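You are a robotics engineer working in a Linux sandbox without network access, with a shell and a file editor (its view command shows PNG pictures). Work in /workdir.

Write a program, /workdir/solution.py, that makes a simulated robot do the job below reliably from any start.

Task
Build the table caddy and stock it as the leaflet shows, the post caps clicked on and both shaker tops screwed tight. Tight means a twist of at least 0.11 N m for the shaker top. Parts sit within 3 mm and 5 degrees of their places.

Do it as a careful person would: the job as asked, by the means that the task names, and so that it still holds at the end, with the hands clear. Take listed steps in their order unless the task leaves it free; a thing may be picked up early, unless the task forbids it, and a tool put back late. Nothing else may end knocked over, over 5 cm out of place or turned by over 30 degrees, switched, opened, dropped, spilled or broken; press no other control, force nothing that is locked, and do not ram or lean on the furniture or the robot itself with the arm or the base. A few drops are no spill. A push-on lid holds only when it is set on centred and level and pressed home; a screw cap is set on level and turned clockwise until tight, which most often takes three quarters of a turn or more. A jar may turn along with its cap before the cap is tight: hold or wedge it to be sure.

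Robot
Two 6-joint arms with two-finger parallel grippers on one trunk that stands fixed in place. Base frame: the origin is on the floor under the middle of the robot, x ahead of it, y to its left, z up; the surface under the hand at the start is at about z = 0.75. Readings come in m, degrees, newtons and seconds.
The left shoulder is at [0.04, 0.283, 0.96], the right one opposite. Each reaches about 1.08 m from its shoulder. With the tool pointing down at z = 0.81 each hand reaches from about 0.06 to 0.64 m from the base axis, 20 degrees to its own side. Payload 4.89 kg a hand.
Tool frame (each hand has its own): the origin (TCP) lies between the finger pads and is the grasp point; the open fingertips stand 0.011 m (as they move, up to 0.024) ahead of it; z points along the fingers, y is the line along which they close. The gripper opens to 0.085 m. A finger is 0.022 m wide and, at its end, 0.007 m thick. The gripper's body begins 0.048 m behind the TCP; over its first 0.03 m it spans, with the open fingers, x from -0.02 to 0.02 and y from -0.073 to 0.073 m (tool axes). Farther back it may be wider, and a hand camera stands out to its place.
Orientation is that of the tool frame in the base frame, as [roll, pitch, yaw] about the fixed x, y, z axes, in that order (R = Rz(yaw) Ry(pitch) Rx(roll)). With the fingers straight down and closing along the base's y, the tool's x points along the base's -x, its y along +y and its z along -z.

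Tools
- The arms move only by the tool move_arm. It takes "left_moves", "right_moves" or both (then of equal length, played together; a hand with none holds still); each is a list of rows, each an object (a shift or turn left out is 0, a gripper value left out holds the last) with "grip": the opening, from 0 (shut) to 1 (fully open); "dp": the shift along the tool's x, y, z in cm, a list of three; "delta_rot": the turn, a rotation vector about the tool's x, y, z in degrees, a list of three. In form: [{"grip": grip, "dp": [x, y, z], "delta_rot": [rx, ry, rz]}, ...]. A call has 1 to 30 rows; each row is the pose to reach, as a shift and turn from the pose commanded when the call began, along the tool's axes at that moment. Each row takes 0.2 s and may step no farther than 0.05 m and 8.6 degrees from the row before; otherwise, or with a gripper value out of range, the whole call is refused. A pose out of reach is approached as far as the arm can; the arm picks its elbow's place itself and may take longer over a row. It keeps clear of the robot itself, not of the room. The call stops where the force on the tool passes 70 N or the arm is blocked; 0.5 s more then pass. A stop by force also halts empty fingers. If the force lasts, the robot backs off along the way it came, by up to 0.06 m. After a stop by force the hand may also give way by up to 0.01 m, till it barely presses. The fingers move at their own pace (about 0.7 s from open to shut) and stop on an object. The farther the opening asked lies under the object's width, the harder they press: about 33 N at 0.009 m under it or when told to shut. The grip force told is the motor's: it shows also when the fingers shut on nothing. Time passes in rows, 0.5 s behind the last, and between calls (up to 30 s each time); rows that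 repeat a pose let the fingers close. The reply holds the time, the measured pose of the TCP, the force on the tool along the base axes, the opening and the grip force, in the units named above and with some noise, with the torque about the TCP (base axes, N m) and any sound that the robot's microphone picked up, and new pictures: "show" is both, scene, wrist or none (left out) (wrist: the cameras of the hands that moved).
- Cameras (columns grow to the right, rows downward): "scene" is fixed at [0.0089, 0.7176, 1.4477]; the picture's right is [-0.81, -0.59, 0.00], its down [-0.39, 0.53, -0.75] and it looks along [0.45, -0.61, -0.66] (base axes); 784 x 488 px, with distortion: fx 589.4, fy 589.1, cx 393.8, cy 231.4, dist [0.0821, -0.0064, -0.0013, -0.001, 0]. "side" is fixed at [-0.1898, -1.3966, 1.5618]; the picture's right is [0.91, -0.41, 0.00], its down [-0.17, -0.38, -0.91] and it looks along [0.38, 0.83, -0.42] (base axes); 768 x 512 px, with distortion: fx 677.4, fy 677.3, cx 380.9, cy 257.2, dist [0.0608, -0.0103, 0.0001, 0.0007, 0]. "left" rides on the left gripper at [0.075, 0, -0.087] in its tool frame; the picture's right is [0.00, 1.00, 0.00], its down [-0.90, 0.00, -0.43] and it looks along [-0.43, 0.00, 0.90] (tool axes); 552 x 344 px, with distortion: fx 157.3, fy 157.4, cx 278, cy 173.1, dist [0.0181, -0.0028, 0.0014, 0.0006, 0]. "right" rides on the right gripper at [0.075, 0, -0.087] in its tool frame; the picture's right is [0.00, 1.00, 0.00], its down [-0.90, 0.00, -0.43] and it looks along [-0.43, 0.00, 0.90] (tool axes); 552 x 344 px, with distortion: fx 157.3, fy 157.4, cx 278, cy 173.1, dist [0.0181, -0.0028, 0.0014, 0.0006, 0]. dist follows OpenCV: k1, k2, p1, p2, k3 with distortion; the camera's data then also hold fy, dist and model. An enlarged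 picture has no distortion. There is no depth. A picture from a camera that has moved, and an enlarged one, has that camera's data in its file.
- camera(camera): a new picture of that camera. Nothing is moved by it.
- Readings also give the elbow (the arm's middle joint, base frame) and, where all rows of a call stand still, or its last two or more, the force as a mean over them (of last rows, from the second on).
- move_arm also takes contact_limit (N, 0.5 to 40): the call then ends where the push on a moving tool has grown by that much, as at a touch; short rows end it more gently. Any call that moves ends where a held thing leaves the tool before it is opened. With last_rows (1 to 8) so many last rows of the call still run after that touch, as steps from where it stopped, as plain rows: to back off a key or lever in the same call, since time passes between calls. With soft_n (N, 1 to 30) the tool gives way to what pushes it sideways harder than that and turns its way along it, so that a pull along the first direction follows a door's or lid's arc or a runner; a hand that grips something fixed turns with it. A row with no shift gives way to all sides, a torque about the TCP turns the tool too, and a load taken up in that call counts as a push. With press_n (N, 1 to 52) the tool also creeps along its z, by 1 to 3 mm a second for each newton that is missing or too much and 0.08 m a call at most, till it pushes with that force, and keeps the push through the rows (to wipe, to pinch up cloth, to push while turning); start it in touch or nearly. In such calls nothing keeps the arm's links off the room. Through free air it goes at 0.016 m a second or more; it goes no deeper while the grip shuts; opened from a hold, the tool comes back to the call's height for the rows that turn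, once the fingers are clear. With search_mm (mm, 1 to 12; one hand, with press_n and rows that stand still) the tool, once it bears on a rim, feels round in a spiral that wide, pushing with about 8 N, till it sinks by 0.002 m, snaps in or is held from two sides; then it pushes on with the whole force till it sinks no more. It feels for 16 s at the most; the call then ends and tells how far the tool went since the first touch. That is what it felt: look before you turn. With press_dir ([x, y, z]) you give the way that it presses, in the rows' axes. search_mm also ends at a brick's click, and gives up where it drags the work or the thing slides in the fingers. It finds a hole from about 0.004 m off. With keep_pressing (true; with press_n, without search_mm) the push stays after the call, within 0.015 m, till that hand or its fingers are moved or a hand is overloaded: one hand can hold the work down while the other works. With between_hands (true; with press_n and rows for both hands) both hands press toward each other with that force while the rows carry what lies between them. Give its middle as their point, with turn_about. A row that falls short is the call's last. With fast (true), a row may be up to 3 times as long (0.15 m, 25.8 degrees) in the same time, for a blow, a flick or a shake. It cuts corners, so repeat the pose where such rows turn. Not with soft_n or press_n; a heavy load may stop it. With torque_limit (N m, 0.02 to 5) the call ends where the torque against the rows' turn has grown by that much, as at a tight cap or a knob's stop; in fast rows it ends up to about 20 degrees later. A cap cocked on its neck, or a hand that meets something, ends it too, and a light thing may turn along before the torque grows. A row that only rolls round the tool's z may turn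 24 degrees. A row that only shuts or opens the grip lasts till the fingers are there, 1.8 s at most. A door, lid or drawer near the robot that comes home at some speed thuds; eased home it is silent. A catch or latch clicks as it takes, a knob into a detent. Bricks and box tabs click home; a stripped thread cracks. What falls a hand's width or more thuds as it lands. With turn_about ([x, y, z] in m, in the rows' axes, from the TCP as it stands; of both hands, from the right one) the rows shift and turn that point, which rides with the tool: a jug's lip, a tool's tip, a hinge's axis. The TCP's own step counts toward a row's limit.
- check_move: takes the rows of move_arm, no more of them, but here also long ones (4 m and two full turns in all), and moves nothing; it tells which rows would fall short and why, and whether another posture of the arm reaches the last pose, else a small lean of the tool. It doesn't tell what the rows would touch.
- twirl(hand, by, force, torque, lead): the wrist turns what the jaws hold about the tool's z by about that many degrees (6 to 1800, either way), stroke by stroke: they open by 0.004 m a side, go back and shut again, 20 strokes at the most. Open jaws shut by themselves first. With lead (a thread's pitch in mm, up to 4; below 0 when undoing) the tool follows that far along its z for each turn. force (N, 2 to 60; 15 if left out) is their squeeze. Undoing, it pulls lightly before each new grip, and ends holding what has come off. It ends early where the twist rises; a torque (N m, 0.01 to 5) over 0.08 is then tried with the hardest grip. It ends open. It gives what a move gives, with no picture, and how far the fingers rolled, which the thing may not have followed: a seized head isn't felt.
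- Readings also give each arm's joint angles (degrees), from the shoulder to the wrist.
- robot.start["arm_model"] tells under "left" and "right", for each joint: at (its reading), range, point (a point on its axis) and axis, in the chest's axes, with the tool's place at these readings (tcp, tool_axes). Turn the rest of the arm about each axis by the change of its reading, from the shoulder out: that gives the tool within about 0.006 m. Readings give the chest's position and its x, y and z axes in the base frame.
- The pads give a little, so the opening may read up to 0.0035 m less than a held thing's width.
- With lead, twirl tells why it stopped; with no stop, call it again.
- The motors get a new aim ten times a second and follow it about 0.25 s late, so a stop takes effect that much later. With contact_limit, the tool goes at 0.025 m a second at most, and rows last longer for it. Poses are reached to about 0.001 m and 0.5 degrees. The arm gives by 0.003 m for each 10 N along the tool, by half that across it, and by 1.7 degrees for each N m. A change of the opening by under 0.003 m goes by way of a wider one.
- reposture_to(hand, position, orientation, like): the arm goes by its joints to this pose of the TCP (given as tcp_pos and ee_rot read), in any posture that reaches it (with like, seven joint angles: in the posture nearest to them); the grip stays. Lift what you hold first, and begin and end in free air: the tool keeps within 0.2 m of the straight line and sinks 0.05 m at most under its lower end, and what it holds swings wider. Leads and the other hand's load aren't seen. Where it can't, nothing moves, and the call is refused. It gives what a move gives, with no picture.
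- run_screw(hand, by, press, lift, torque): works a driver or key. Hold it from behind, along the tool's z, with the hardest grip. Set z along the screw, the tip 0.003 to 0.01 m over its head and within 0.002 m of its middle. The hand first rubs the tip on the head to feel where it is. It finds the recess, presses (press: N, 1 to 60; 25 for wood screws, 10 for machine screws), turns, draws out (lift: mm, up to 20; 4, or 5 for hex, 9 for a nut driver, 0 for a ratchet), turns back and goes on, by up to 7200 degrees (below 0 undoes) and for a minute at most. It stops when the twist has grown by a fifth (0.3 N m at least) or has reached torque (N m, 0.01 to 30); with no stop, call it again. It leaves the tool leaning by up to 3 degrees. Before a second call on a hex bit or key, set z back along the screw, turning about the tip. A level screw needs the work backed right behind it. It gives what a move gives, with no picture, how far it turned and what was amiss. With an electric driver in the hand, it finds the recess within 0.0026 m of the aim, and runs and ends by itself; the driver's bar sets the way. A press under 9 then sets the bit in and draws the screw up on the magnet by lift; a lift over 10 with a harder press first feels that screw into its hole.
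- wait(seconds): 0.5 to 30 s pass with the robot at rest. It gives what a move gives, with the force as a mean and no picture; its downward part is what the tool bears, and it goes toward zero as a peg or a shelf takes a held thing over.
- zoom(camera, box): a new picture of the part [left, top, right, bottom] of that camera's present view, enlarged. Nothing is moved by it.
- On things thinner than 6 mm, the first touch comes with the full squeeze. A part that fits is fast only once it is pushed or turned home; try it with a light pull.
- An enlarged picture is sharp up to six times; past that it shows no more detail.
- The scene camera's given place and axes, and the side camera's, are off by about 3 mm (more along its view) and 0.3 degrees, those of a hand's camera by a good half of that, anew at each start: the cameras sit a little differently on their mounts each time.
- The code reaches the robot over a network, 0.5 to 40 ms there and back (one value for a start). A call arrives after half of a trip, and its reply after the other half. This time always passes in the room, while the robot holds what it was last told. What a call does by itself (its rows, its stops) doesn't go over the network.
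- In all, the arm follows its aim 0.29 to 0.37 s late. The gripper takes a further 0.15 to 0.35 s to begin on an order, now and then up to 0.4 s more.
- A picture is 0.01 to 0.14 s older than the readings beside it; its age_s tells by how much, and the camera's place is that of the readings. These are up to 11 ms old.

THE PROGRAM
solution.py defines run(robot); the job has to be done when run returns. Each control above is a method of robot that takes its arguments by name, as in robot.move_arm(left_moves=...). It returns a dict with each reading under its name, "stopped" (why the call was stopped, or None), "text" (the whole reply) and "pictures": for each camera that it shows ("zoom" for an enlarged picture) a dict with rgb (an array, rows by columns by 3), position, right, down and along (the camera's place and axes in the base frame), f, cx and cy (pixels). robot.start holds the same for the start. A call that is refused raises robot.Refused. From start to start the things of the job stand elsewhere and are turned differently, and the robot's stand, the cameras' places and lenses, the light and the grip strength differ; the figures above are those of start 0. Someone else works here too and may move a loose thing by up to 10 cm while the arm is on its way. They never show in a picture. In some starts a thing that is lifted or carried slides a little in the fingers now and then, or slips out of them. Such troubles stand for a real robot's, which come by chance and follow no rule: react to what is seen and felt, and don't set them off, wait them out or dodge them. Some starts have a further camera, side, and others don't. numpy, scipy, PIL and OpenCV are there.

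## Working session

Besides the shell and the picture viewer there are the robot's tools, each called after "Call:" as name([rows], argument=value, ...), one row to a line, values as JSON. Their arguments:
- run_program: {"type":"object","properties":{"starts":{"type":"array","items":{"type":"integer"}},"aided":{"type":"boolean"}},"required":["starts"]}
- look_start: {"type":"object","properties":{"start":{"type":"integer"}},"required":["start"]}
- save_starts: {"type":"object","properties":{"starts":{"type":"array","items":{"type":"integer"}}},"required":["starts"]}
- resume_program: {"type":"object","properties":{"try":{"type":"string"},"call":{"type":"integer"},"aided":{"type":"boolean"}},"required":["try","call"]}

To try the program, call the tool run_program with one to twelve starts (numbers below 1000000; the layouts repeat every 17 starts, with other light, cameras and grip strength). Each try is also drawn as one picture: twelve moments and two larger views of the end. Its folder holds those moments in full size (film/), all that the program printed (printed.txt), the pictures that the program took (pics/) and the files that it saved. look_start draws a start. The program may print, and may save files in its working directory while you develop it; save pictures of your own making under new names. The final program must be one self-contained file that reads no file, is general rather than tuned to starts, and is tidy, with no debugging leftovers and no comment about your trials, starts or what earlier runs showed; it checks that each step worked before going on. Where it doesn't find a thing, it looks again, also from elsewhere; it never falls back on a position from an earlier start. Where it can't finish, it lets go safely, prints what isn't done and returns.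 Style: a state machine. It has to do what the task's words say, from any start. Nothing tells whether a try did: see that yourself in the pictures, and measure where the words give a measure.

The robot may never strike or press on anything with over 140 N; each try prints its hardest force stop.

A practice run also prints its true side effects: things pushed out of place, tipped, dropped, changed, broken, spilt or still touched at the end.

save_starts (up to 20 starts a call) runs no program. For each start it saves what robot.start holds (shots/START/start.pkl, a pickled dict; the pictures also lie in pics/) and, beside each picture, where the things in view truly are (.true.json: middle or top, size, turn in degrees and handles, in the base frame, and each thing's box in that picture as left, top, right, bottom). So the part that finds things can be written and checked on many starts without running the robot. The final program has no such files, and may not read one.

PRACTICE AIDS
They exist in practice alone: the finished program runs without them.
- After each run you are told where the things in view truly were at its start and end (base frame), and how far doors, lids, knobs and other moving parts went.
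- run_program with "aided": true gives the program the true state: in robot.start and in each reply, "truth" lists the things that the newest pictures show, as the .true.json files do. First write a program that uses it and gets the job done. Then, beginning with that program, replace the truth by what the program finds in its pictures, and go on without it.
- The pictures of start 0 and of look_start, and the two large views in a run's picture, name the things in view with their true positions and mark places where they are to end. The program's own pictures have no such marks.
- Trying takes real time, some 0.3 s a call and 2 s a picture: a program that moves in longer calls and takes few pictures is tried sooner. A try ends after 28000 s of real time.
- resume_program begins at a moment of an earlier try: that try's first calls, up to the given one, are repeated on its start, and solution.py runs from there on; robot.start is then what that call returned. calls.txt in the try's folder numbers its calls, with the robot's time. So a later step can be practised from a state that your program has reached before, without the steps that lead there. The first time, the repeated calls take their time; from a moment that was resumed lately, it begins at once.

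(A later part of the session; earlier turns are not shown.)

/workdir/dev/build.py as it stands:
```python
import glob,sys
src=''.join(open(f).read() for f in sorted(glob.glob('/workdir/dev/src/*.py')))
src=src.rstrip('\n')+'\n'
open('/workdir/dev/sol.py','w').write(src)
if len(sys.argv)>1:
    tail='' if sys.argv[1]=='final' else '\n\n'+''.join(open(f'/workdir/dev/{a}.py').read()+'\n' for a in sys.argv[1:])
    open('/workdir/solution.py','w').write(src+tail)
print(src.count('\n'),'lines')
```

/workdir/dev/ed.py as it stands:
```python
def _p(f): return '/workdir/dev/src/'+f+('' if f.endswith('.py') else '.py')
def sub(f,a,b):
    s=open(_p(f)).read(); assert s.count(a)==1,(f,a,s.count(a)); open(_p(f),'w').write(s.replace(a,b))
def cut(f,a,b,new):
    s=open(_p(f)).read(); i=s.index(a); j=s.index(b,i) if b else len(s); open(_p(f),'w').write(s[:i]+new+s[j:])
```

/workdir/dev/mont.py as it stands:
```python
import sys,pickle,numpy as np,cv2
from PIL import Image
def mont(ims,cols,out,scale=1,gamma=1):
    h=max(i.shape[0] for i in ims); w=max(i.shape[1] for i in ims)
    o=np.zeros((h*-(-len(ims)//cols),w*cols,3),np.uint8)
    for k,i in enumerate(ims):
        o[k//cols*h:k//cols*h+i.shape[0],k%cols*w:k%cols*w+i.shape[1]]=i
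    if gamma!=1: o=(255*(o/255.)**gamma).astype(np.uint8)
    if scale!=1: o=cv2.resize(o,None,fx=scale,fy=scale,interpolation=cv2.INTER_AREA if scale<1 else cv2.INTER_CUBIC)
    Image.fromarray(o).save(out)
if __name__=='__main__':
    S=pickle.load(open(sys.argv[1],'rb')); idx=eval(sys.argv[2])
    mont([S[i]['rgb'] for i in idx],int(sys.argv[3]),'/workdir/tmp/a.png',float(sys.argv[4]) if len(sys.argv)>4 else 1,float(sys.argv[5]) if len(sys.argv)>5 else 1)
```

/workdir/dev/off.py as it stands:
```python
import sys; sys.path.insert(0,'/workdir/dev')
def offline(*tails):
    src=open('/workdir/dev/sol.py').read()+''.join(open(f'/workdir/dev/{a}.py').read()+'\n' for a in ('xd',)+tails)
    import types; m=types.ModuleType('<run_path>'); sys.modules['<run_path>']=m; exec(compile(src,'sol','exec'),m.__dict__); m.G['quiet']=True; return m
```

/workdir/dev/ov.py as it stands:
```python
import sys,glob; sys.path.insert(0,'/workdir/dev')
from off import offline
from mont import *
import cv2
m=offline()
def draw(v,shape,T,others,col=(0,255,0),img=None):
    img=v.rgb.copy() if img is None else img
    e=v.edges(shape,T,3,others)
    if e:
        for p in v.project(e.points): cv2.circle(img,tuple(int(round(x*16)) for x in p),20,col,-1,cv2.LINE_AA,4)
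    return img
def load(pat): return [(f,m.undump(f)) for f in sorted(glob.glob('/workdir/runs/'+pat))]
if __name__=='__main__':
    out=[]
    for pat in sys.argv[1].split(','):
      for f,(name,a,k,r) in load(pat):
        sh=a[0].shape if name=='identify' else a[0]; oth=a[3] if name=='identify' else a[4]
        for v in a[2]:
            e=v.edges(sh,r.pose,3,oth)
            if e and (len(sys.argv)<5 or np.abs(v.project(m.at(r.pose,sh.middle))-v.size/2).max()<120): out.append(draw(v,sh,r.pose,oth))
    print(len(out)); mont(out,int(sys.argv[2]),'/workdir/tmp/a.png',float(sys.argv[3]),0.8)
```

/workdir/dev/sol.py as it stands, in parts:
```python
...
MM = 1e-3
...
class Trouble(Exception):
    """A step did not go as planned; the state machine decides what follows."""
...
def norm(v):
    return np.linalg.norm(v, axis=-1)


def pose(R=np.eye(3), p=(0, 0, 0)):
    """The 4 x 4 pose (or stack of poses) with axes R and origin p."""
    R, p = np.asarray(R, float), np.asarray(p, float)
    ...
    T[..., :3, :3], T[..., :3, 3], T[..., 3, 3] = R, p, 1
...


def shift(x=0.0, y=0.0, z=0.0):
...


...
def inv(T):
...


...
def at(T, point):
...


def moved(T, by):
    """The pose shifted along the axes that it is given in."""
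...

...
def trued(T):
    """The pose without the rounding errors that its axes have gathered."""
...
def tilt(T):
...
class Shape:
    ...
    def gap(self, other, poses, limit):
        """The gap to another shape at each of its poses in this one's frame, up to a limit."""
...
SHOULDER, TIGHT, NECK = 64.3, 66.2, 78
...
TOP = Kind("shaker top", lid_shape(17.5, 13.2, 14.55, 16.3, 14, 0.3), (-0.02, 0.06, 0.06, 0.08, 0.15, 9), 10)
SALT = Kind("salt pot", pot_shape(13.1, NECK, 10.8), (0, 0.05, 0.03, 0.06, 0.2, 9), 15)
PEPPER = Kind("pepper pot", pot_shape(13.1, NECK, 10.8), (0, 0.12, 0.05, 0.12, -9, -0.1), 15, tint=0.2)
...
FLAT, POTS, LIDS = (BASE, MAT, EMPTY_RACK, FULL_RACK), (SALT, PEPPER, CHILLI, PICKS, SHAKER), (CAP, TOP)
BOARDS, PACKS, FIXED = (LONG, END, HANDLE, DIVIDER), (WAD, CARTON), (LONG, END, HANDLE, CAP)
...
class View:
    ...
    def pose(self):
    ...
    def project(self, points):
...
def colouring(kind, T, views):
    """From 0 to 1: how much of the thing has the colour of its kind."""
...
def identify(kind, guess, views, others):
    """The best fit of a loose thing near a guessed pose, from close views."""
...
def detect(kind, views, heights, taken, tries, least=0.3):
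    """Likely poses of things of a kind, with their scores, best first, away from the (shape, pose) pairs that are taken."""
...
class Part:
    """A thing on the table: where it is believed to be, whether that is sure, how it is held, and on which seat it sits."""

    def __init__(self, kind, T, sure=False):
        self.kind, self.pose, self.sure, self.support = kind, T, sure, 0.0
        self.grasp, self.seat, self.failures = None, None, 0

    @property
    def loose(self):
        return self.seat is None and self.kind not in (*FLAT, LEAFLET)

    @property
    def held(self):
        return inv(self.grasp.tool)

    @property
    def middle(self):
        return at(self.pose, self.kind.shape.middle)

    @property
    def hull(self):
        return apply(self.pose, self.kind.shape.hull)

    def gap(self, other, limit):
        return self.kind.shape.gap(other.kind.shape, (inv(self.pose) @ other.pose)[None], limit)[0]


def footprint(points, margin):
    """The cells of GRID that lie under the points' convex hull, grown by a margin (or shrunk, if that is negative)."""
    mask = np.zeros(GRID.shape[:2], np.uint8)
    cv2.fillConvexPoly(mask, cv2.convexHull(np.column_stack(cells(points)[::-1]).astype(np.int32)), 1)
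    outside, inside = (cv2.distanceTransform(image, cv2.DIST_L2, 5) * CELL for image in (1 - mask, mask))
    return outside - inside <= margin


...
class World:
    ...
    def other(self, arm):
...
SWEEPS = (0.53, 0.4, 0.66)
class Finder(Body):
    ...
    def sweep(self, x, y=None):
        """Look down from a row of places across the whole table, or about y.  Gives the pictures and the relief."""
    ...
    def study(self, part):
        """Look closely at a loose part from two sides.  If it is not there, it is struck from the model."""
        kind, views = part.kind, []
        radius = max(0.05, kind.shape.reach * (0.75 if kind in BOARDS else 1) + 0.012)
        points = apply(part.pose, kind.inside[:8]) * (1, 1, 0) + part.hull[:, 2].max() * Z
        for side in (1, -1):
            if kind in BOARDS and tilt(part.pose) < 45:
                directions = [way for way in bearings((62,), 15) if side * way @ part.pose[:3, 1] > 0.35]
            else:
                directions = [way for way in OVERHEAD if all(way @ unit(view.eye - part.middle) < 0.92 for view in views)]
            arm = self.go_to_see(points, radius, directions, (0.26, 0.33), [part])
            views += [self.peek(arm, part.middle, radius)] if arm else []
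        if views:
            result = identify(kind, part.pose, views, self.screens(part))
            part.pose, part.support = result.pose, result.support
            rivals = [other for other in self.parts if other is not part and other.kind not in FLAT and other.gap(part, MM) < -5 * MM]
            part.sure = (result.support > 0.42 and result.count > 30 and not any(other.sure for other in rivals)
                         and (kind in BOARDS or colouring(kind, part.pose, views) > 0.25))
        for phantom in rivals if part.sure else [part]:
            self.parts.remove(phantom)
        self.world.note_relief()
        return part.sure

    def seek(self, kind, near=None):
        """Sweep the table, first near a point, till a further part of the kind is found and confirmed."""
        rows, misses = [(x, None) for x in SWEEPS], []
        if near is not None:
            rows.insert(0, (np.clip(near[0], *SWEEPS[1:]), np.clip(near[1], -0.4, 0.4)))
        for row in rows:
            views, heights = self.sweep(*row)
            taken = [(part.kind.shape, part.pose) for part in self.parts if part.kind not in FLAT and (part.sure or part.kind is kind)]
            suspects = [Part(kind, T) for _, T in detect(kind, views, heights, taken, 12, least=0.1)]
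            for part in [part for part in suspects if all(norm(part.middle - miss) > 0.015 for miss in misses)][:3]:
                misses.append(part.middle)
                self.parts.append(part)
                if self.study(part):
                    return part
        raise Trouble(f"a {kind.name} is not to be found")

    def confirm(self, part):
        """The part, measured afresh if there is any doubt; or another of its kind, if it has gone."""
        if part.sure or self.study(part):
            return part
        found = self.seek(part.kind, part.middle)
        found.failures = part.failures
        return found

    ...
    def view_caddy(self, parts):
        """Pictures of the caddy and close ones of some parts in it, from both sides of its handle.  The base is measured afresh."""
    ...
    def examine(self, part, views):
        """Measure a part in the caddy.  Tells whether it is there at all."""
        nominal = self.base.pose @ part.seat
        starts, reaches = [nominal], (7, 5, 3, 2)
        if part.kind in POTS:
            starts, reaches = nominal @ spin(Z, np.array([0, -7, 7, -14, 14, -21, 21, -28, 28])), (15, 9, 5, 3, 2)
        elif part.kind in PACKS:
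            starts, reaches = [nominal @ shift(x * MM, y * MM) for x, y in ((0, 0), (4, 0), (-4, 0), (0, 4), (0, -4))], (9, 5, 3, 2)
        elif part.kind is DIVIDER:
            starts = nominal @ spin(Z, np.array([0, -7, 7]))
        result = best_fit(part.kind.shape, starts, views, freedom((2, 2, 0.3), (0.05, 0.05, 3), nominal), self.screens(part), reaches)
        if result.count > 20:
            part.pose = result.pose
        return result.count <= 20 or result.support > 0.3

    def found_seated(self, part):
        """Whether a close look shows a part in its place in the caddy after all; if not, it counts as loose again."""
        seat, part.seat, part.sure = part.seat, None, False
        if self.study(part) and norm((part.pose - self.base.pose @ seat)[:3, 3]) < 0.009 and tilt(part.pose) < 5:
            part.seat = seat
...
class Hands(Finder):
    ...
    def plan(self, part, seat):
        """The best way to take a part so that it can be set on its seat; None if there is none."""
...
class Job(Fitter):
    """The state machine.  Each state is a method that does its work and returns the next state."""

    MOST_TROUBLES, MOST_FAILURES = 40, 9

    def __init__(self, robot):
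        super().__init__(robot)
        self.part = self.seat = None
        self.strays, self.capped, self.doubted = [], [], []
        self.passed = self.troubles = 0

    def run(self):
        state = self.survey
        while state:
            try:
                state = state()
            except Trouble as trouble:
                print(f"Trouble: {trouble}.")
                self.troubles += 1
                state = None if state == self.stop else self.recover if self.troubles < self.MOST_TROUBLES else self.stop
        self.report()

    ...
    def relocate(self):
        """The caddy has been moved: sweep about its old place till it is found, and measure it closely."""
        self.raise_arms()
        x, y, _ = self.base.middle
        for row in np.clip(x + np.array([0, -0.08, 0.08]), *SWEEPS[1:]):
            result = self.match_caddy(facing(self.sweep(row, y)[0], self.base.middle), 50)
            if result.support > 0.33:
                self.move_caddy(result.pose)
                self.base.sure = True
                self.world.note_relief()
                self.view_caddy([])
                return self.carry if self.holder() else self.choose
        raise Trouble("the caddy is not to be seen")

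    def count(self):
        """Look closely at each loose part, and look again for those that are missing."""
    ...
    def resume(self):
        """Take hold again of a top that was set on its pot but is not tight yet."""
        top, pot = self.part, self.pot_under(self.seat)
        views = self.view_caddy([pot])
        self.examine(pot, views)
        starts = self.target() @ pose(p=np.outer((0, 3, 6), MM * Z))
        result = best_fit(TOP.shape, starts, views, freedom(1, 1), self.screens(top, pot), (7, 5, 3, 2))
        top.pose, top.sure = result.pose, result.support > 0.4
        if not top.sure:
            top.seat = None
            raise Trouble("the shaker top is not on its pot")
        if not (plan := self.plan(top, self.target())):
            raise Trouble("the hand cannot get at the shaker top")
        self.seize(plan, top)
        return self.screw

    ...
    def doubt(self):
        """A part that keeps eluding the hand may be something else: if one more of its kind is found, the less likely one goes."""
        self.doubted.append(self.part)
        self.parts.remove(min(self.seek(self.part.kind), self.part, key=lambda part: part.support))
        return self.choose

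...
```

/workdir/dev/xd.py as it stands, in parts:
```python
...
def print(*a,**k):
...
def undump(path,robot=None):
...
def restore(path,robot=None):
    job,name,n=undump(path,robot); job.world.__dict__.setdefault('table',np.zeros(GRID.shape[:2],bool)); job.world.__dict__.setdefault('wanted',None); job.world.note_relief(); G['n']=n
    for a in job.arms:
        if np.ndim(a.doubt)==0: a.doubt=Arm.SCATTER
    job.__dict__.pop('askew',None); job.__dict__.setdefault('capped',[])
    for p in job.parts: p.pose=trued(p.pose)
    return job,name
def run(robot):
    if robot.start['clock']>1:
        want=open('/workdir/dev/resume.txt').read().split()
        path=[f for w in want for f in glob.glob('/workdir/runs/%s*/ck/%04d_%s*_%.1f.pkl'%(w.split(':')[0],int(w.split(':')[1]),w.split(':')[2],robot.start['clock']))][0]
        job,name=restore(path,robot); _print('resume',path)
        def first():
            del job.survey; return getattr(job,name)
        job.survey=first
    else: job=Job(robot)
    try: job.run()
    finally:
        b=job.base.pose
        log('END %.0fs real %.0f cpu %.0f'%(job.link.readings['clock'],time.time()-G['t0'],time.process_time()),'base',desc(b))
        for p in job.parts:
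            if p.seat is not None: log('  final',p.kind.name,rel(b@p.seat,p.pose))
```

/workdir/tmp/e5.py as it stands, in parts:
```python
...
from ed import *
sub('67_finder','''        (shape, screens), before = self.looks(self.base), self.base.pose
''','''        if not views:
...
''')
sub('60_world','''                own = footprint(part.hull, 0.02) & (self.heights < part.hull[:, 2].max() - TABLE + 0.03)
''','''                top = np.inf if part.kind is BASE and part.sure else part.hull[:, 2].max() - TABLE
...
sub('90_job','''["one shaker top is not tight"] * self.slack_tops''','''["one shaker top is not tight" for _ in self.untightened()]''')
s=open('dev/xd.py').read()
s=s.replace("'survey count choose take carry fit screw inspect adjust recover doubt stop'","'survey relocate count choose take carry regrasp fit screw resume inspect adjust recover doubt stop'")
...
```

Call:
resume_program(try="045_start77", call=658)

```text
start 77: the program ran to its end; ended at 8315 s after 5121 calls; force stops 0; side effects: none; picture: runs/046_start77/film.png
truly, at the start (base frame, m): caddy base middle [0.444, 0.125, 0.791], turned -89.0 degrees; handle board middle [0.447, 0.488, 0.833], turned 5.0 degrees; long board middle [0.45, 0.447, 0.785], turned 5.0 degrees; end board middle [0.389, 0.356, 0.785], turned 5.0 degrees; cross divider middle [0.393, 0.313, 0.785], turned 5.0 degrees; long board middle [0.454, 0.405, 0.785], turned 5.0 degrees; end board middle [0.525, 0.367, 0.785], turned 5.0 degrees; cross divider middle [0.528, 0.324, 0.785], turned 5.0 degrees; salt pot middle [0.529, -0.332, 0.789], turned 43.0 degrees; pepper pot middle [0.45, -0.335, 0.789], turned 125.0 degrees; chilli pot middle [0.478, -0.208, 0.797], turned -166.0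 degrees; toothpick pot middle [0.369, -0.072, 0.798], turned -66.0 degrees; sugar sachet carton middle [0.453, -0.095, 0.792], turned -90.0 degrees; cream napkin wad middle [0.525, -0.095, 0.81], turned -90.0 degrees; post cap middle [0.353, -0.224, 0.765], turned -4.0 degrees; post cap middle [0.278, -0.303, 0.757], turned 28.0 degrees
truly, at the end (base frame, m): caddy base middle [0.413, 0.125, 0.791], turned -102.0 degrees; handle board middle [0.413, 0.125, 0.843], turned -102.0 degrees; long board middle [0.359, 0.136, 0.795], turned -102.0 degrees; end board middle [0.389, 0.013, 0.795], turned -12.0 degrees; cross divider middle [0.4, 0.068, 0.795], turned -12.0 degrees; long board middle [0.466, 0.114, 0.795], turned -102.0 degrees; end board middle [0.437, 0.237, 0.795], turned -12.0 degrees; cross divider middle [0.424, 0.182, 0.795], turned -12.0 degrees; salt pot middle [0.404, 0.213, 0.807], turned -19.0 degrees; pepper pot middle [0.37, 0.041, 0.807], turned 168.0 degrees; chilli pot middle [0.455, 0.202, 0.807], turned 79.0 degrees; toothpick pot middle [0.418, 0.035, 0.808], turned -15.0 degrees; sugar sachet carton middle [0.453, -0.095, 0.792], turned -90.0 degrees; cream napkin wad middle [0.525, -0.095, 0.81], turned -90.0 degrees; post cap middle [0.383, 0.248, 0.831], turned 103.0 degrees; post cap middle [0.442, 0.002, 0.831], turned -17.0 degrees
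resume /workdir/runs/045_start77/ck/0658_recover_1105.1.pkl
670 Trouble: the caddy is not where it was.
703 Trouble: the shaker top is not on its pot.
877 Trouble: a shaker top is not to be found.
1022 Trouble: a shaker top is not to be found.
1168 Trouble: a shaker top is not to be found.
1314 Trouble: a shaker top is not to be found.
1461 Trouble: a shaker top is not to be found.
1562 Trouble: the shaker top is not where it was.
1734 Trouble: a shaker top is not to be found.
1879 Trouble: a shaker top is not to be found.
2026 Trouble: a shaker top is not to be found.
2172 Trouble: a shaker top is not to be found.
2317 Trouble: a shaker top is not to be found.
2369 Trouble: the shaker top is not where it was.
2396 Trouble: the shaker top is not where it was.
2569 Trouble: a shaker top is not to be found.
2716 Trouble: a shaker top is not to be found.
2862 Trouble: a shaker top is not to be found.
3009 Trouble: a shaker top is not to be found.
3156 Trouble: a shaker top is not to be found.
3302 Trouble: a shaker top is not to be found.
3404 Trouble: the shaker top is not where it was.
3473 Trouble: the hand cannot get at the shaker top.
3618 Trouble: a shaker top is not to be found.
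3792 Trouble: a shaker top is not to be found.
3938 Trouble: a shaker top is not to be found.
4085 Trouble: a shaker top is not to be found.
4232 Trouble: a shaker top is not to be found.
4379 Trouble: a shaker top is not to be found.
4525 Trouble: a shaker top is not to be found.
4671 Trouble: a shaker top is not to be found.
4817 Trouble: a shaker top is not to be found.
4963 Trouble: a shaker top is not to be found.
5108 Trouble: a shaker top is not to be found.
5254 Trouble: a shaker top is not to be found.
5355 Trouble: the shaker top is not where it was.
5528 Trouble: a shaker top is not to be found.
5673 Trouble: a shaker top is not to be found.
5775 Trouble: the shaker top is not where it was.
5779 Not done: one shaker top is not fitted; one sugar carton is not fitted; one napkin wad is not fitted; one pepper pot may be askew.
```

```bash
cd /workdir; grep -v "^    " runs/046_start77/log.txt | head -40 | cut -c1-170; ls runs/046_start77/rec | head -8; python3 dev/ov.py "046_start77/rec/0703*" 4 0.8; du -sh runs; df -h . | tail -1
```

```text
== 658 recover 1105s real 875 cpu 1 shaker top
== 662 choose 1113s real 879 cpu 2 shaker top
== 662 resume 1113s real 879 cpu 2 shaker top
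 > 670 match_caddy BASE sup 0.50 n 2108 d=(-2.3 -29.7 0.1) r=(-0.1 0.0 -12.7) (412.7 124.8 749.9) yaw -101.9 tilt 0.0 
!! 670 Trouble: the caddy is not where it was.
== 670 recover 1118s real 886 cpu 3 shaker top
== 674 relocate 1124s real 889 cpu 3 shaker top
 > 689 match_caddy BASE sup 0.58 n 4247 d=(-2.2 -29.0 0.2) r=(-0.1 -0.0 -12.7) (413.4 124.7 750.0) yaw -101.9 tilt 0.0 
 > 695 match_caddy BASE sup 0.55 n 2506 d=(0.1 -0.6 0.1) r=(-0.1 -0.0 0.0) (412.8 124.8 750.1) yaw -101.9 tilt 0.1 
== 695 choose 1146s real 909 cpu 8 shaker top
== 695 resume 1146s real 909 cpu 8 shaker top
 > 703 match_caddy BASE sup 0.56 n 2420 d=(0.0 -0.3 0.2) r=(-0.1 -0.0 0.0) (412.5 124.8 750.3) yaw -101.9 tilt 0.2 
 > 703 examine PEPPER sup 0.34 n 139 d=(2.2 2.8 1.0) r=(-0.0 0.0 19.5) (372.4 44.8 769.4) yaw -82.4 tilt 0.2 
 > 703 resume TOP sup 0.26 n 270 d=(1.7 -1.0 0.3) r=(-1.6 -0.0 -0.3) (371.9 43.0 836.0) yaw -82.6 tilt 1.8 
!! 703 Trouble: the shaker top is not on its pot.
== 703 recover 1152s real 916 cpu 10 shaker top
== 707 take 1158s real 919 cpu 10 shaker top
 > 711 study TOP sup 0.84 n 262 d=(2.0 -2.1 2.6) r=(1.3 -0.3 35.2) (370.2 40.7 838.7) yaw -47.4 tilt 0.4 col 0.95
 > detect shaker top 0.43(727 -213 t125) 0.32(668 427 t60) 0.25(365 69 t103) 0.21(706 -269 t92)
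 > 727 study TOP sup 0.24 n 304 d=(3.4 -11.2 26.1) r=(-102.9 -110.9 -31.5) (705.9 -214.1 767.3) yaw 7.8 tilt 89.5 col 0.20
 > 731 study TOP sup 0.27 n 269 d=(-0.3 -12.1 6.1) r=(-24.2 20.1 -1.9) (678.1 420.6 767.0) yaw 79.7 tilt 78.3 col 0.45
 > 735 study TOP sup 0.68 n 22 d=(-11.6 -3.2 -0.4) r=(-16.9 12.9 80.4) (375.2 57.7 770.0) yaw -169.6 tilt 83.3 col 0.02
 > detect shaker top 0.55(729 456 t70) 0.52(537 -551 t91) 0.48(548 -389 t89) 0.46(726 430 t72) 0.45(722 -572 t114) 0.42(746 520 t109)
 > 773 study TOP sup 0.26 n 252 d=(6.6 -3.8 4.8) r=(4.1 -31.2 -159.0) (723.9 451.1 773.3) yaw 83.9 tilt 91.9 col 0.54
 > 777 study TOP sup 0.39 n 267 d=(-3.0 -0.4 -2.5) r=(12.5 0.7 171.5) (526.7 -549.3 773.9) yaw -34.4 tilt 82.2 col 0.70
 > 781 study TOP sup 0.37 n 266 d=(1.3 0.6 -0.5) r=(3.0 -4.9 5.9) (538.9 -388.5 775.3) yaw 63.9 tilt 85.1 col 0.81
 > detect shaker top 0.55(762 414 t76) 0.53(532 -554 t76) 0.53(725 -467 t125) 0.53(540 -395 t76) 0.53(724 451 t57) 0.50(767 517 t106)
 > 822 study TOP sup 0.38 n 267 d=(5.5 0.7 0.6) r=(0.6 5.3 -12.9) (760.2 408.5 761.9) yaw 57.7 tilt 81.1 col 0.85
 > 826 study TOP sup 0.38 n 270 d=(-0.2 -7.4 -12.1) r=(-23.8 -28.6 -90.6) (745.4 -467.5 772.8) yaw 21.4 tilt 92.2 col 0.08
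 > 830 study TOP sup 0.35 n 304 d=(-1.4 -1.5 -0.7) r=(-4.6 4.9 0.3) (768.5 525.5 774.0) yaw -110.6 tilt 101.3 col 0.90
 > detect shaker top 0.60(729 -547 t100) 0.54(543 -552 t106) 0.52(735 494 t83) 0.52(734 -462 t101) 0.52(553 -389 t105) 0.50(728 435 t86)
 > 869 study TOP sup 0.34 n 301 d=(-8.1 1.9 0.9) r=(-1.9 -1.5 -0.3) (737.7 -548.3 762.6) yaw 118.3 tilt 102.2 col 0.57
 > 873 study TOP sup 0.26 n 221 d=(-1.3 5.6 -3.0) r=(-9.3 -14.8 63.8) (724.1 499.3 769.7) yaw 79.6 tilt 66.8 col 0.66
 > 877 study TOP sup 0.26 n 252 d=(-1.2 -9.2 2.0) r=(-2.2 -5.8 -10.8) (723.0 444.4 772.4) yaw -89.2 tilt 91.8 col 0.83
!! 877 Trouble: a shaker top is not to be found.
== 877 recover 1410s real 1145 cpu 80 shaker top
== 881 choose 1416s real 1148 cpu 80 shaker top
 > detect shaker top 0.58(537 -554 t91) 0.54(548 -389 t90) 0.54(730 459 t70) 0.54(732 488 t70) 0.43(726 433 t72) 0.43(744 516 t10)
 > 919 study TOP sup 0.35 n 269 d=(-5.0 1.4 -0.8) r=(0.1 8.8 0.0) (527.6 -553.5 762.5) yaw -127.1 tilt 82.1 col 0.80
 > 923 study TOP sup 0.27 n 261 d=(18.4 3.8 17.6) r=(0.1 175.7 5.5) (557.7 -386.9 749.8) yaw 127.1 tilt 94.8 col 0.99
0670_match_caddy_BASE_1.pkl
0689_match_caddy_BASE_2.pkl
0695_match_caddy_BASE_3.pkl
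0703_examine_PEPPER_5.pkl
0703_match_caddy_BASE_4.pkl
0703_resume_TOP_6.pkl
0711_study_TOP_7.pkl
0723_detect_TOP_8.pkl
8
3.1G	runs
/dev/vda        252G  4.6G   77G   6% /
```

View /workdir/tmp/a.png

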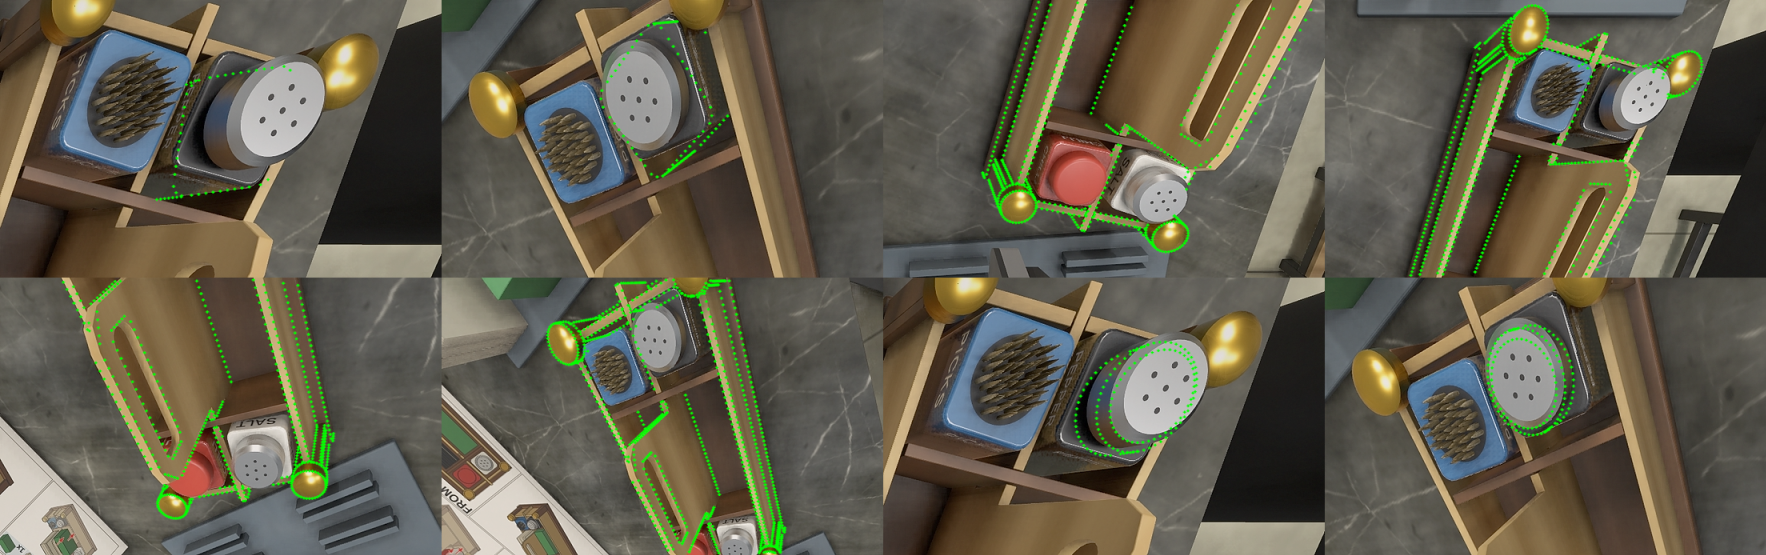

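```bash
cd /workdir; cat > tmp/t12.py <<'E'
import sys,glob; sys.path.insert(0,'dev')
from off import offline
m=offline(); globals().update({k:v for k,v in m.__dict__.items() if not k.startswith('__') and k!='print'})
for pat in ('SALT','PEPPER','SHAKER'):
  out=[]
  for f in sorted(glob.glob('runs/04[45]*/rec/*examine_%s*'%pat))[::2]:
    _,a,k,r=undump(f)
    if len(a[2])<2: continue
    V=[v for v in a[2] if norm(v.project(at(r.pose,.052*Z))-v.size/2)<60]
    if len(V)<2: continue
    q=identify(TOP,r.pose@shift(z=.069),V,a[4]); out.append('%.2f/%.0f/%.0f'%(q.support,norm((inv(r.pose@shift(z=TIGHT*MM))@q.pose)[:3,3])*1e3,tilt(q.pose)))
  print(pat,' '.join(out))
E
timeout 280 python3 tmp/t12.py; rm -rf runs/046_start77/pics/[1-5][0-9][0-9][0-9]_* runs/046_start77/rec/[1-5]* runs/046_start77/ck/[1-5]*; for k in SALT PEPPER CHILLI PICKS WAD CARTON LONG END HANDLE DIVIDER; do echo -n "$k: "; grep -h "study $k" runs/04[345]*/log.txt | awk '{print $6}' | sort -n | head -8 | tr '\n' ' '; echo; done
```

```text
SALT 0.34/7/24 0.36/13/36
PEPPER 0.32/6/6 0.31/9/51 0.29/9/28 0.31/11/48 0.32/17/22 0.59/88/3 0.35/10/52 0.30/11/38 0.32/11/38
SHAKER 0.73/0/0 0.63/0/1 0.73/0/0 0.78/0/0 0.79/0/0 0.61/0/0 0.54/0/0 0.72/0/0 0.69/0/1 0.69/0/0 0.72/0/0 0.64/0/0 0.71/0/1 0.75/0/0
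SALT: 0.06 0.12 0.16 0.68 0.72 0.72 0.73 0.73 
PEPPER: 0.36 0.44 0.45 0.47 0.47 0.50 0.50 0.56 
CHILLI: 0.19 0.45 0.46 0.50 0.50 0.51 0.52 0.52 
PICKS: 0.47 0.48 0.49 0.49 0.49 0.51 0.52 0.54 
WAD: 0.54 0.58 0.63 0.64 0.64 0.64 0.64 0.67 
CARTON: 0.53 0.60 0.61 0.63 0.66 0.68 0.68 0.68 
LONG: 0.69 0.70 0.72 0.74 0.75 0.79 0.79 0.80 
END: 0.64 0.66 0.67 0.70 0.70 0.70 0.72 0.72 
HANDLE: 0.65 0.67 0.68 0.68 0.68 0.69 0.69 0.70 
DIVIDER: 0.67 0.68 0.71 0.72 0.73 0.73 0.73 0.73 
```

```bash
cd /workdir; grep -E "study (SALT|PEPPER|CHILLI|PICKS) sup 0.[0-4]" runs/04[345]*/log.txt | sed 's/runs\///; s/\/log.txt//; s/d=.*) (/(/' | cut -c1-140;  L=$(grep -E "study (PEPPER|CHILLI|PICKS) sup 0.(3|4[0-7])" runs/04[345]*/log.txt | awk '{split($1,a,"/"); printf "%s/rec/%04d_study_*,", a[2], $3}'); python3 dev/ov.py "${L%,}" 4 0.8
```

```text
044_start53: > 105 study SALT sup 0.16 n 316 (753.7 139.5 753.4) yaw 56.1 tilt 6.1 col 0.93
044_start54: > 101 study PICKS sup 0.47 n 211 (563.3 -294.5 757.6) yaw 8.9 tilt 7.7 col 0.37
044_start54: > 126 study PEPPER sup 0.47 n 315 (346.1 -234.3 757.9) yaw -8.5 tilt 0.1 col 0.47
044_start57: > 109 study PEPPER sup 0.44 n 236 (696.8 -43.8 765.4) yaw -169.9 tilt 88.9 col 0.34
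044_start57: > 490 study PEPPER sup 0.47 n 234 (694.9 -43.2 766.1) yaw 109.7 tilt 90.6 col 0.27
044_start57: > 498 study PEPPER sup 0.36 n 263 (694.0 -42.3 773.6) yaw 164.9 tilt 90.2 col 0.26
044_start58: > 502 study SALT sup 0.06 n 315 (558.8 -191.7 757.9) yaw -146.1 tilt 0.1 col 0.00
044_start61: > 504 study SALT sup 0.12 n 238 (585.3 -349.5 781.9) yaw -116.1 tilt 90.9 col 0.01
044_start61: > 557 study CHILLI sup 0.19 n 293 (632.7 -460.3 749.1) yaw 90.6 tilt 7.1 col 0.17
045_start68: > 90 study PEPPER sup 0.45 n 327 (343.4 198.0 749.7) yaw 11.5 tilt 0.0 col 0.57
045_start74: > 93 study PICKS sup 0.49 n 250 (575.0 -229.8 758.3) yaw -89.8 tilt 0.2 col 0.43
045_start77: > 107 study PICKS sup 0.48 n 235 (368.7 -72.0 757.6) yaw -66.7 tilt 0.2 col 0.26
045_start79: > 94 study PICKS sup 0.49 n 248 (611.3 -273.5 757.6) yaw -172.8 tilt 0.2 col 0.42
045_start79: > 111 study CHILLI sup 0.45 n 291 (436.9 -58.3 758.5) yaw -152.5 tilt 0.1 col 0.81
045_start80: > 96 study PICKS sup 0.49 n 250 (547.1 -296.7 757.9) yaw -137.0 tilt 0.2 col 0.46
045_start83: > 113 study CHILLI sup 0.46 n 292 (465.9 -124.0 758.2) yaw -79.3 tilt 0.2 col 0.80
16
```

View /workdir/tmp/a.png

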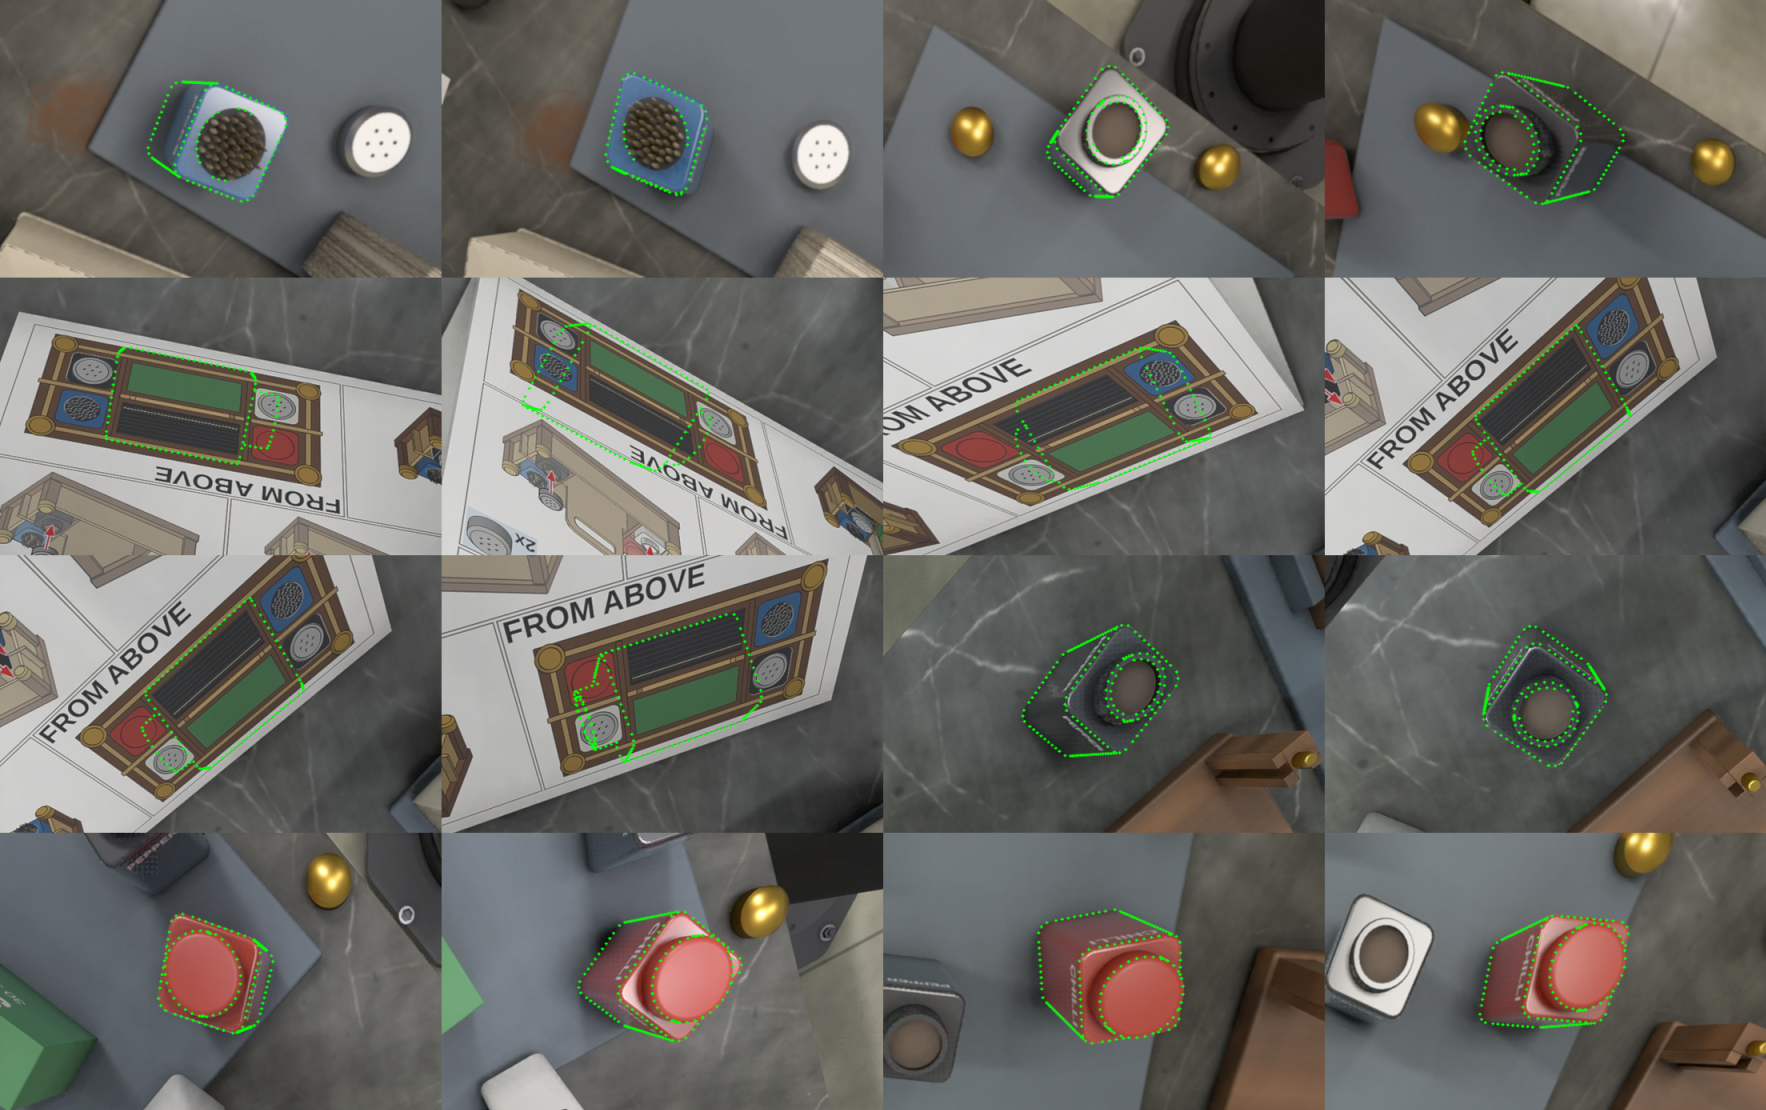

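```bash
cd /workdir; cat > tmp/e6.py <<'E'
import sys; sys.path.insert(0,'dev')
from ed import *
cut('67_finder','''            part.pose, part.support = result.pose, result.support
''','''        for phantom in rivals''','''            part.pose = result.pose
            rivals = [other for other in self.parts if other is not part and other.kind not in FLAT and part.clashes(other)]
            colour = 1 if kind in BOARDS else colouring(kind, part.pose, views)
            possible = result.count > 30 and not any(other.sure for other in rivals)
            part.likeness = possible * min(result.support / (0.52 if kind in LIDS else 0.42), colour / 0.2)
            part.sure = part.likeness > 1
''')
sub('60_world','''whether that is sure, how it is held, and on which seat it sits."""''','''whether that is sure, how it is held, and on which seat it sits.

    Its likeness is above 1 if the last close look showed it beyond doubt."""''')
sub('60_world','self.kind, self.pose, self.sure, self.support = kind, T, sure, 0.0','self.kind, self.pose, self.sure, self.likeness = kind, T, sure, 0.0')
sub('60_world','''

def footprint(points, margin):''','''
    def clashes(self, other):
        """Whether the two claim the same room.  A top may sit over the neck of a pot."""
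        on_neck = self.kind is TOP and other.kind in (SALT, PEPPER) and self.middle[2] > other.middle[2] + 0.03
        return not on_neck and self.gap(other, MM) < -5 * MM


def footprint(points, margin):''')
sub('90_job','key=lambda part: part.support','key=lambda part: part.likeness')
cut('67_finder','    def seek(self','    def confirm(','''    def seek(self, kind, near=None):
        """Sweep the table, first near a point, till a further part of the kind is found and confirmed, or nearly so."""
        rows, misses = [(x, None) for x in SWEEPS], []
        if near is not None:
            rows.insert(0, (np.clip(near[0], *SWEEPS[1:]), np.clip(near[1], -0.4, 0.4)))
        for row in rows:
            views, heights = self.sweep(*row)
            taken = [(part.kind.shape, part.pose) for part in self.parts if part.kind not in FLAT and (part.sure or part.kind is kind)]
            suspects = [Part(kind, T) for _, T in detect(kind, views, heights, taken, 12, least=0.1)]
            for part in [part for part in suspects if all(norm(part.middle - miss.middle) > 0.015 for miss in misses)][:4]:
                misses.append(part)
                self.parts.append(part)
                if self.study(part):
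                    return part
        for part in sorted(misses, key=lambda miss: -miss.likeness):
            if part.likeness > 0.8:
                part.sure = True
                self.parts.append(part)
                return part
        raise Trouble(f"a {kind.name} is not to be found")

''')
cut('90_job','''        views = self.view_caddy([pot])
''','''        if not (plan := self.plan(top''','''        self.view_caddy([])
        if not self.found_seated(top):
            raise Trouble("the shaker top is not on its pot")
        pot.pose = moved(self.base.pose @ pot.seat, (top.pose - self.base.pose @ top.seat)[:3, 3] * (1, 1, 0))
''')
sub('90_job','MOST_TROUBLES, MOST_FAILURES = 40, 9','MOST_TROUBLES, MOST_FAILURES, MOST_SECONDS = 40, 9, 2800')
sub('90_job','''                state = None if state == self.stop else self.recover if self.troubles < self.MOST_TROUBLES else self.stop
''','''                hopeful = self.troubles < self.MOST_TROUBLES and self.link.readings["clock"] < self.MOST_SECONDS
                state = None if state == self.stop else self.recover if hopeful else self.stop
''')
s=open('dev/xd.py').read()
s=s.replace("    for p in job.parts: p.pose=trued(p.pose)\n","    for p in job.parts: p.pose=trued(p.pose); p.__dict__.setdefault('likeness',1.5)\n    job.__dict__.setdefault('doubted',[])\n")
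s=s.replace("        job.survey=first\n","        job.survey=first; job.MOST_SECONDS=robot.start['clock']+500\n")
open('dev/xd.py','w').write(s)
E
python3 tmp/e6.py; python3 dev/build.py xd; grep -n "found_seated" -A7 dev/src/67_finder.py | head -12; python3 -m pyflakes dev/sol.py 2>/dev/null | head; timeout 300 python3 dev/fake.py "[5,12]"
```

```text
2312 lines
214:    def found_seated(self, part):
215-        """Whether a close look shows a part in its place in the caddy after all; if not, it counts as loose again."""
216-        seat, part.seat, part.sure = part.seat, None, False
217-        if self.study(part) and norm((part.pose - self.base.pose @ seat)[:3, 3]) < 0.009 and tilt(part.pose) < 5:
218-            part.seat = seat
219-            part.pose = min(part.pose @ turns(part.kind), key=lambda T: angle_between(T, self.base.pose @ seat))
220-        return part.seat is not None
The caddy is built and stocked.
5 long:l3 long:l4 end:l3 end:l3 hand:l3 divi:l3 divi:l3 post:r3 post:r3 post:r3 post:r3 post:r3 salt:r4 chil:r4 pepp:r4 toot:r4 shak:r4 arc120 shak:r5 arc120 suga:r5 napk:r5 | 828s sim, 174 zooms, 35 cpu
The caddy is built and stocked.
12 long:l3 long:l4 end:l3 end:l3 hand:l3 divi:l3 divi:l3 post:r4 post:r3 post:r3 post:r3 post:r4 salt:r4 chil:r4 pepp:r4 toot:r4 shak:r4 shak:r4 shak:r4 arc120 shak:r4 arc120 suga:r5 napk:r5 | 882s sim, 186 zooms, 52 cpu
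```

Call:
resume_program(try="045_start77", call=658)

```text
start 77: the program ran to its end; ended at 1516 s after 230 calls; force stops 0; side effects: none; picture: runs/047_start77/film.png
truly, at the start (base frame, m): caddy base middle [0.444, 0.125, 0.791], turned -89.0 degrees; handle board middle [0.447, 0.488, 0.833], turned 5.0 degrees; long board middle [0.45, 0.447, 0.785], turned 5.0 degrees; end board middle [0.389, 0.356, 0.785], turned 5.0 degrees; cross divider middle [0.393, 0.313, 0.785], turned 5.0 degrees; long board middle [0.454, 0.405, 0.785], turned 5.0 degrees; end board middle [0.525, 0.367, 0.785], turned 5.0 degrees; cross divider middle [0.528, 0.324, 0.785], turned 5.0 degrees; salt pot middle [0.529, -0.332, 0.789], turned 43.0 degrees; pepper pot middle [0.45, -0.335, 0.789], turned 125.0 degrees; chilli pot middle [0.478, -0.208, 0.797], turned -166.0 degrees; toothpick pot middle [0.369, -0.072, 0.798], turned -66.0 degrees; sugar sachet carton middle [0.453, -0.095, 0.792], turned -90.0 degrees; cream napkin wad middle [0.525, -0.095, 0.81], turned -90.0 degrees; post cap middle [0.353, -0.224, 0.765], turned -4.0 degrees; post cap middle [0.278, -0.303, 0.757], turned 28.0 degrees
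truly, at the end (base frame, m): caddy base middle [0.413, 0.124, 0.791], turned -102.0 degrees; handle board middle [0.414, 0.125, 0.843], turned -102.0 degrees; long board middle [0.359, 0.135, 0.795], turned -102.0 degrees; end board middle [0.391, 0.013, 0.795], turned -12.0 degrees; cross divider middle [0.402, 0.067, 0.796], turned -14.0 degrees; long board middle [0.467, 0.114, 0.795], turned -102.0 degrees; end board middle [0.437, 0.236, 0.795], turned -12.0 degrees; cross divider middle [0.426, 0.182, 0.795], turned -15.0 degrees; salt pot middle [0.406, 0.213, 0.807], turned -12.0 degrees; pepper pot middle [0.37, 0.046, 0.807], turned 169.0 degrees; chilli pot middle [0.455, 0.202, 0.807], turned 79.0 degrees; toothpick pot middle [0.42, 0.034, 0.808], turned -13.0 degrees; sugar sachet carton middle [0.387, 0.129, 0.802], turned -102.0 degrees; cream napkin wad middle [0.441, 0.119, 0.82], turned -101.0 degrees; post cap middle [0.383, 0.247, 0.831], turned 103.0 degrees; post cap middle [0.443, 0.002, 0.831], turned -17.0 degrees
resume /workdir/runs/045_start77/ck/0658_recover_1105.1.pkl
668 Trouble: the caddy is not where it was.
888 The caddy is built and stocked.
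```

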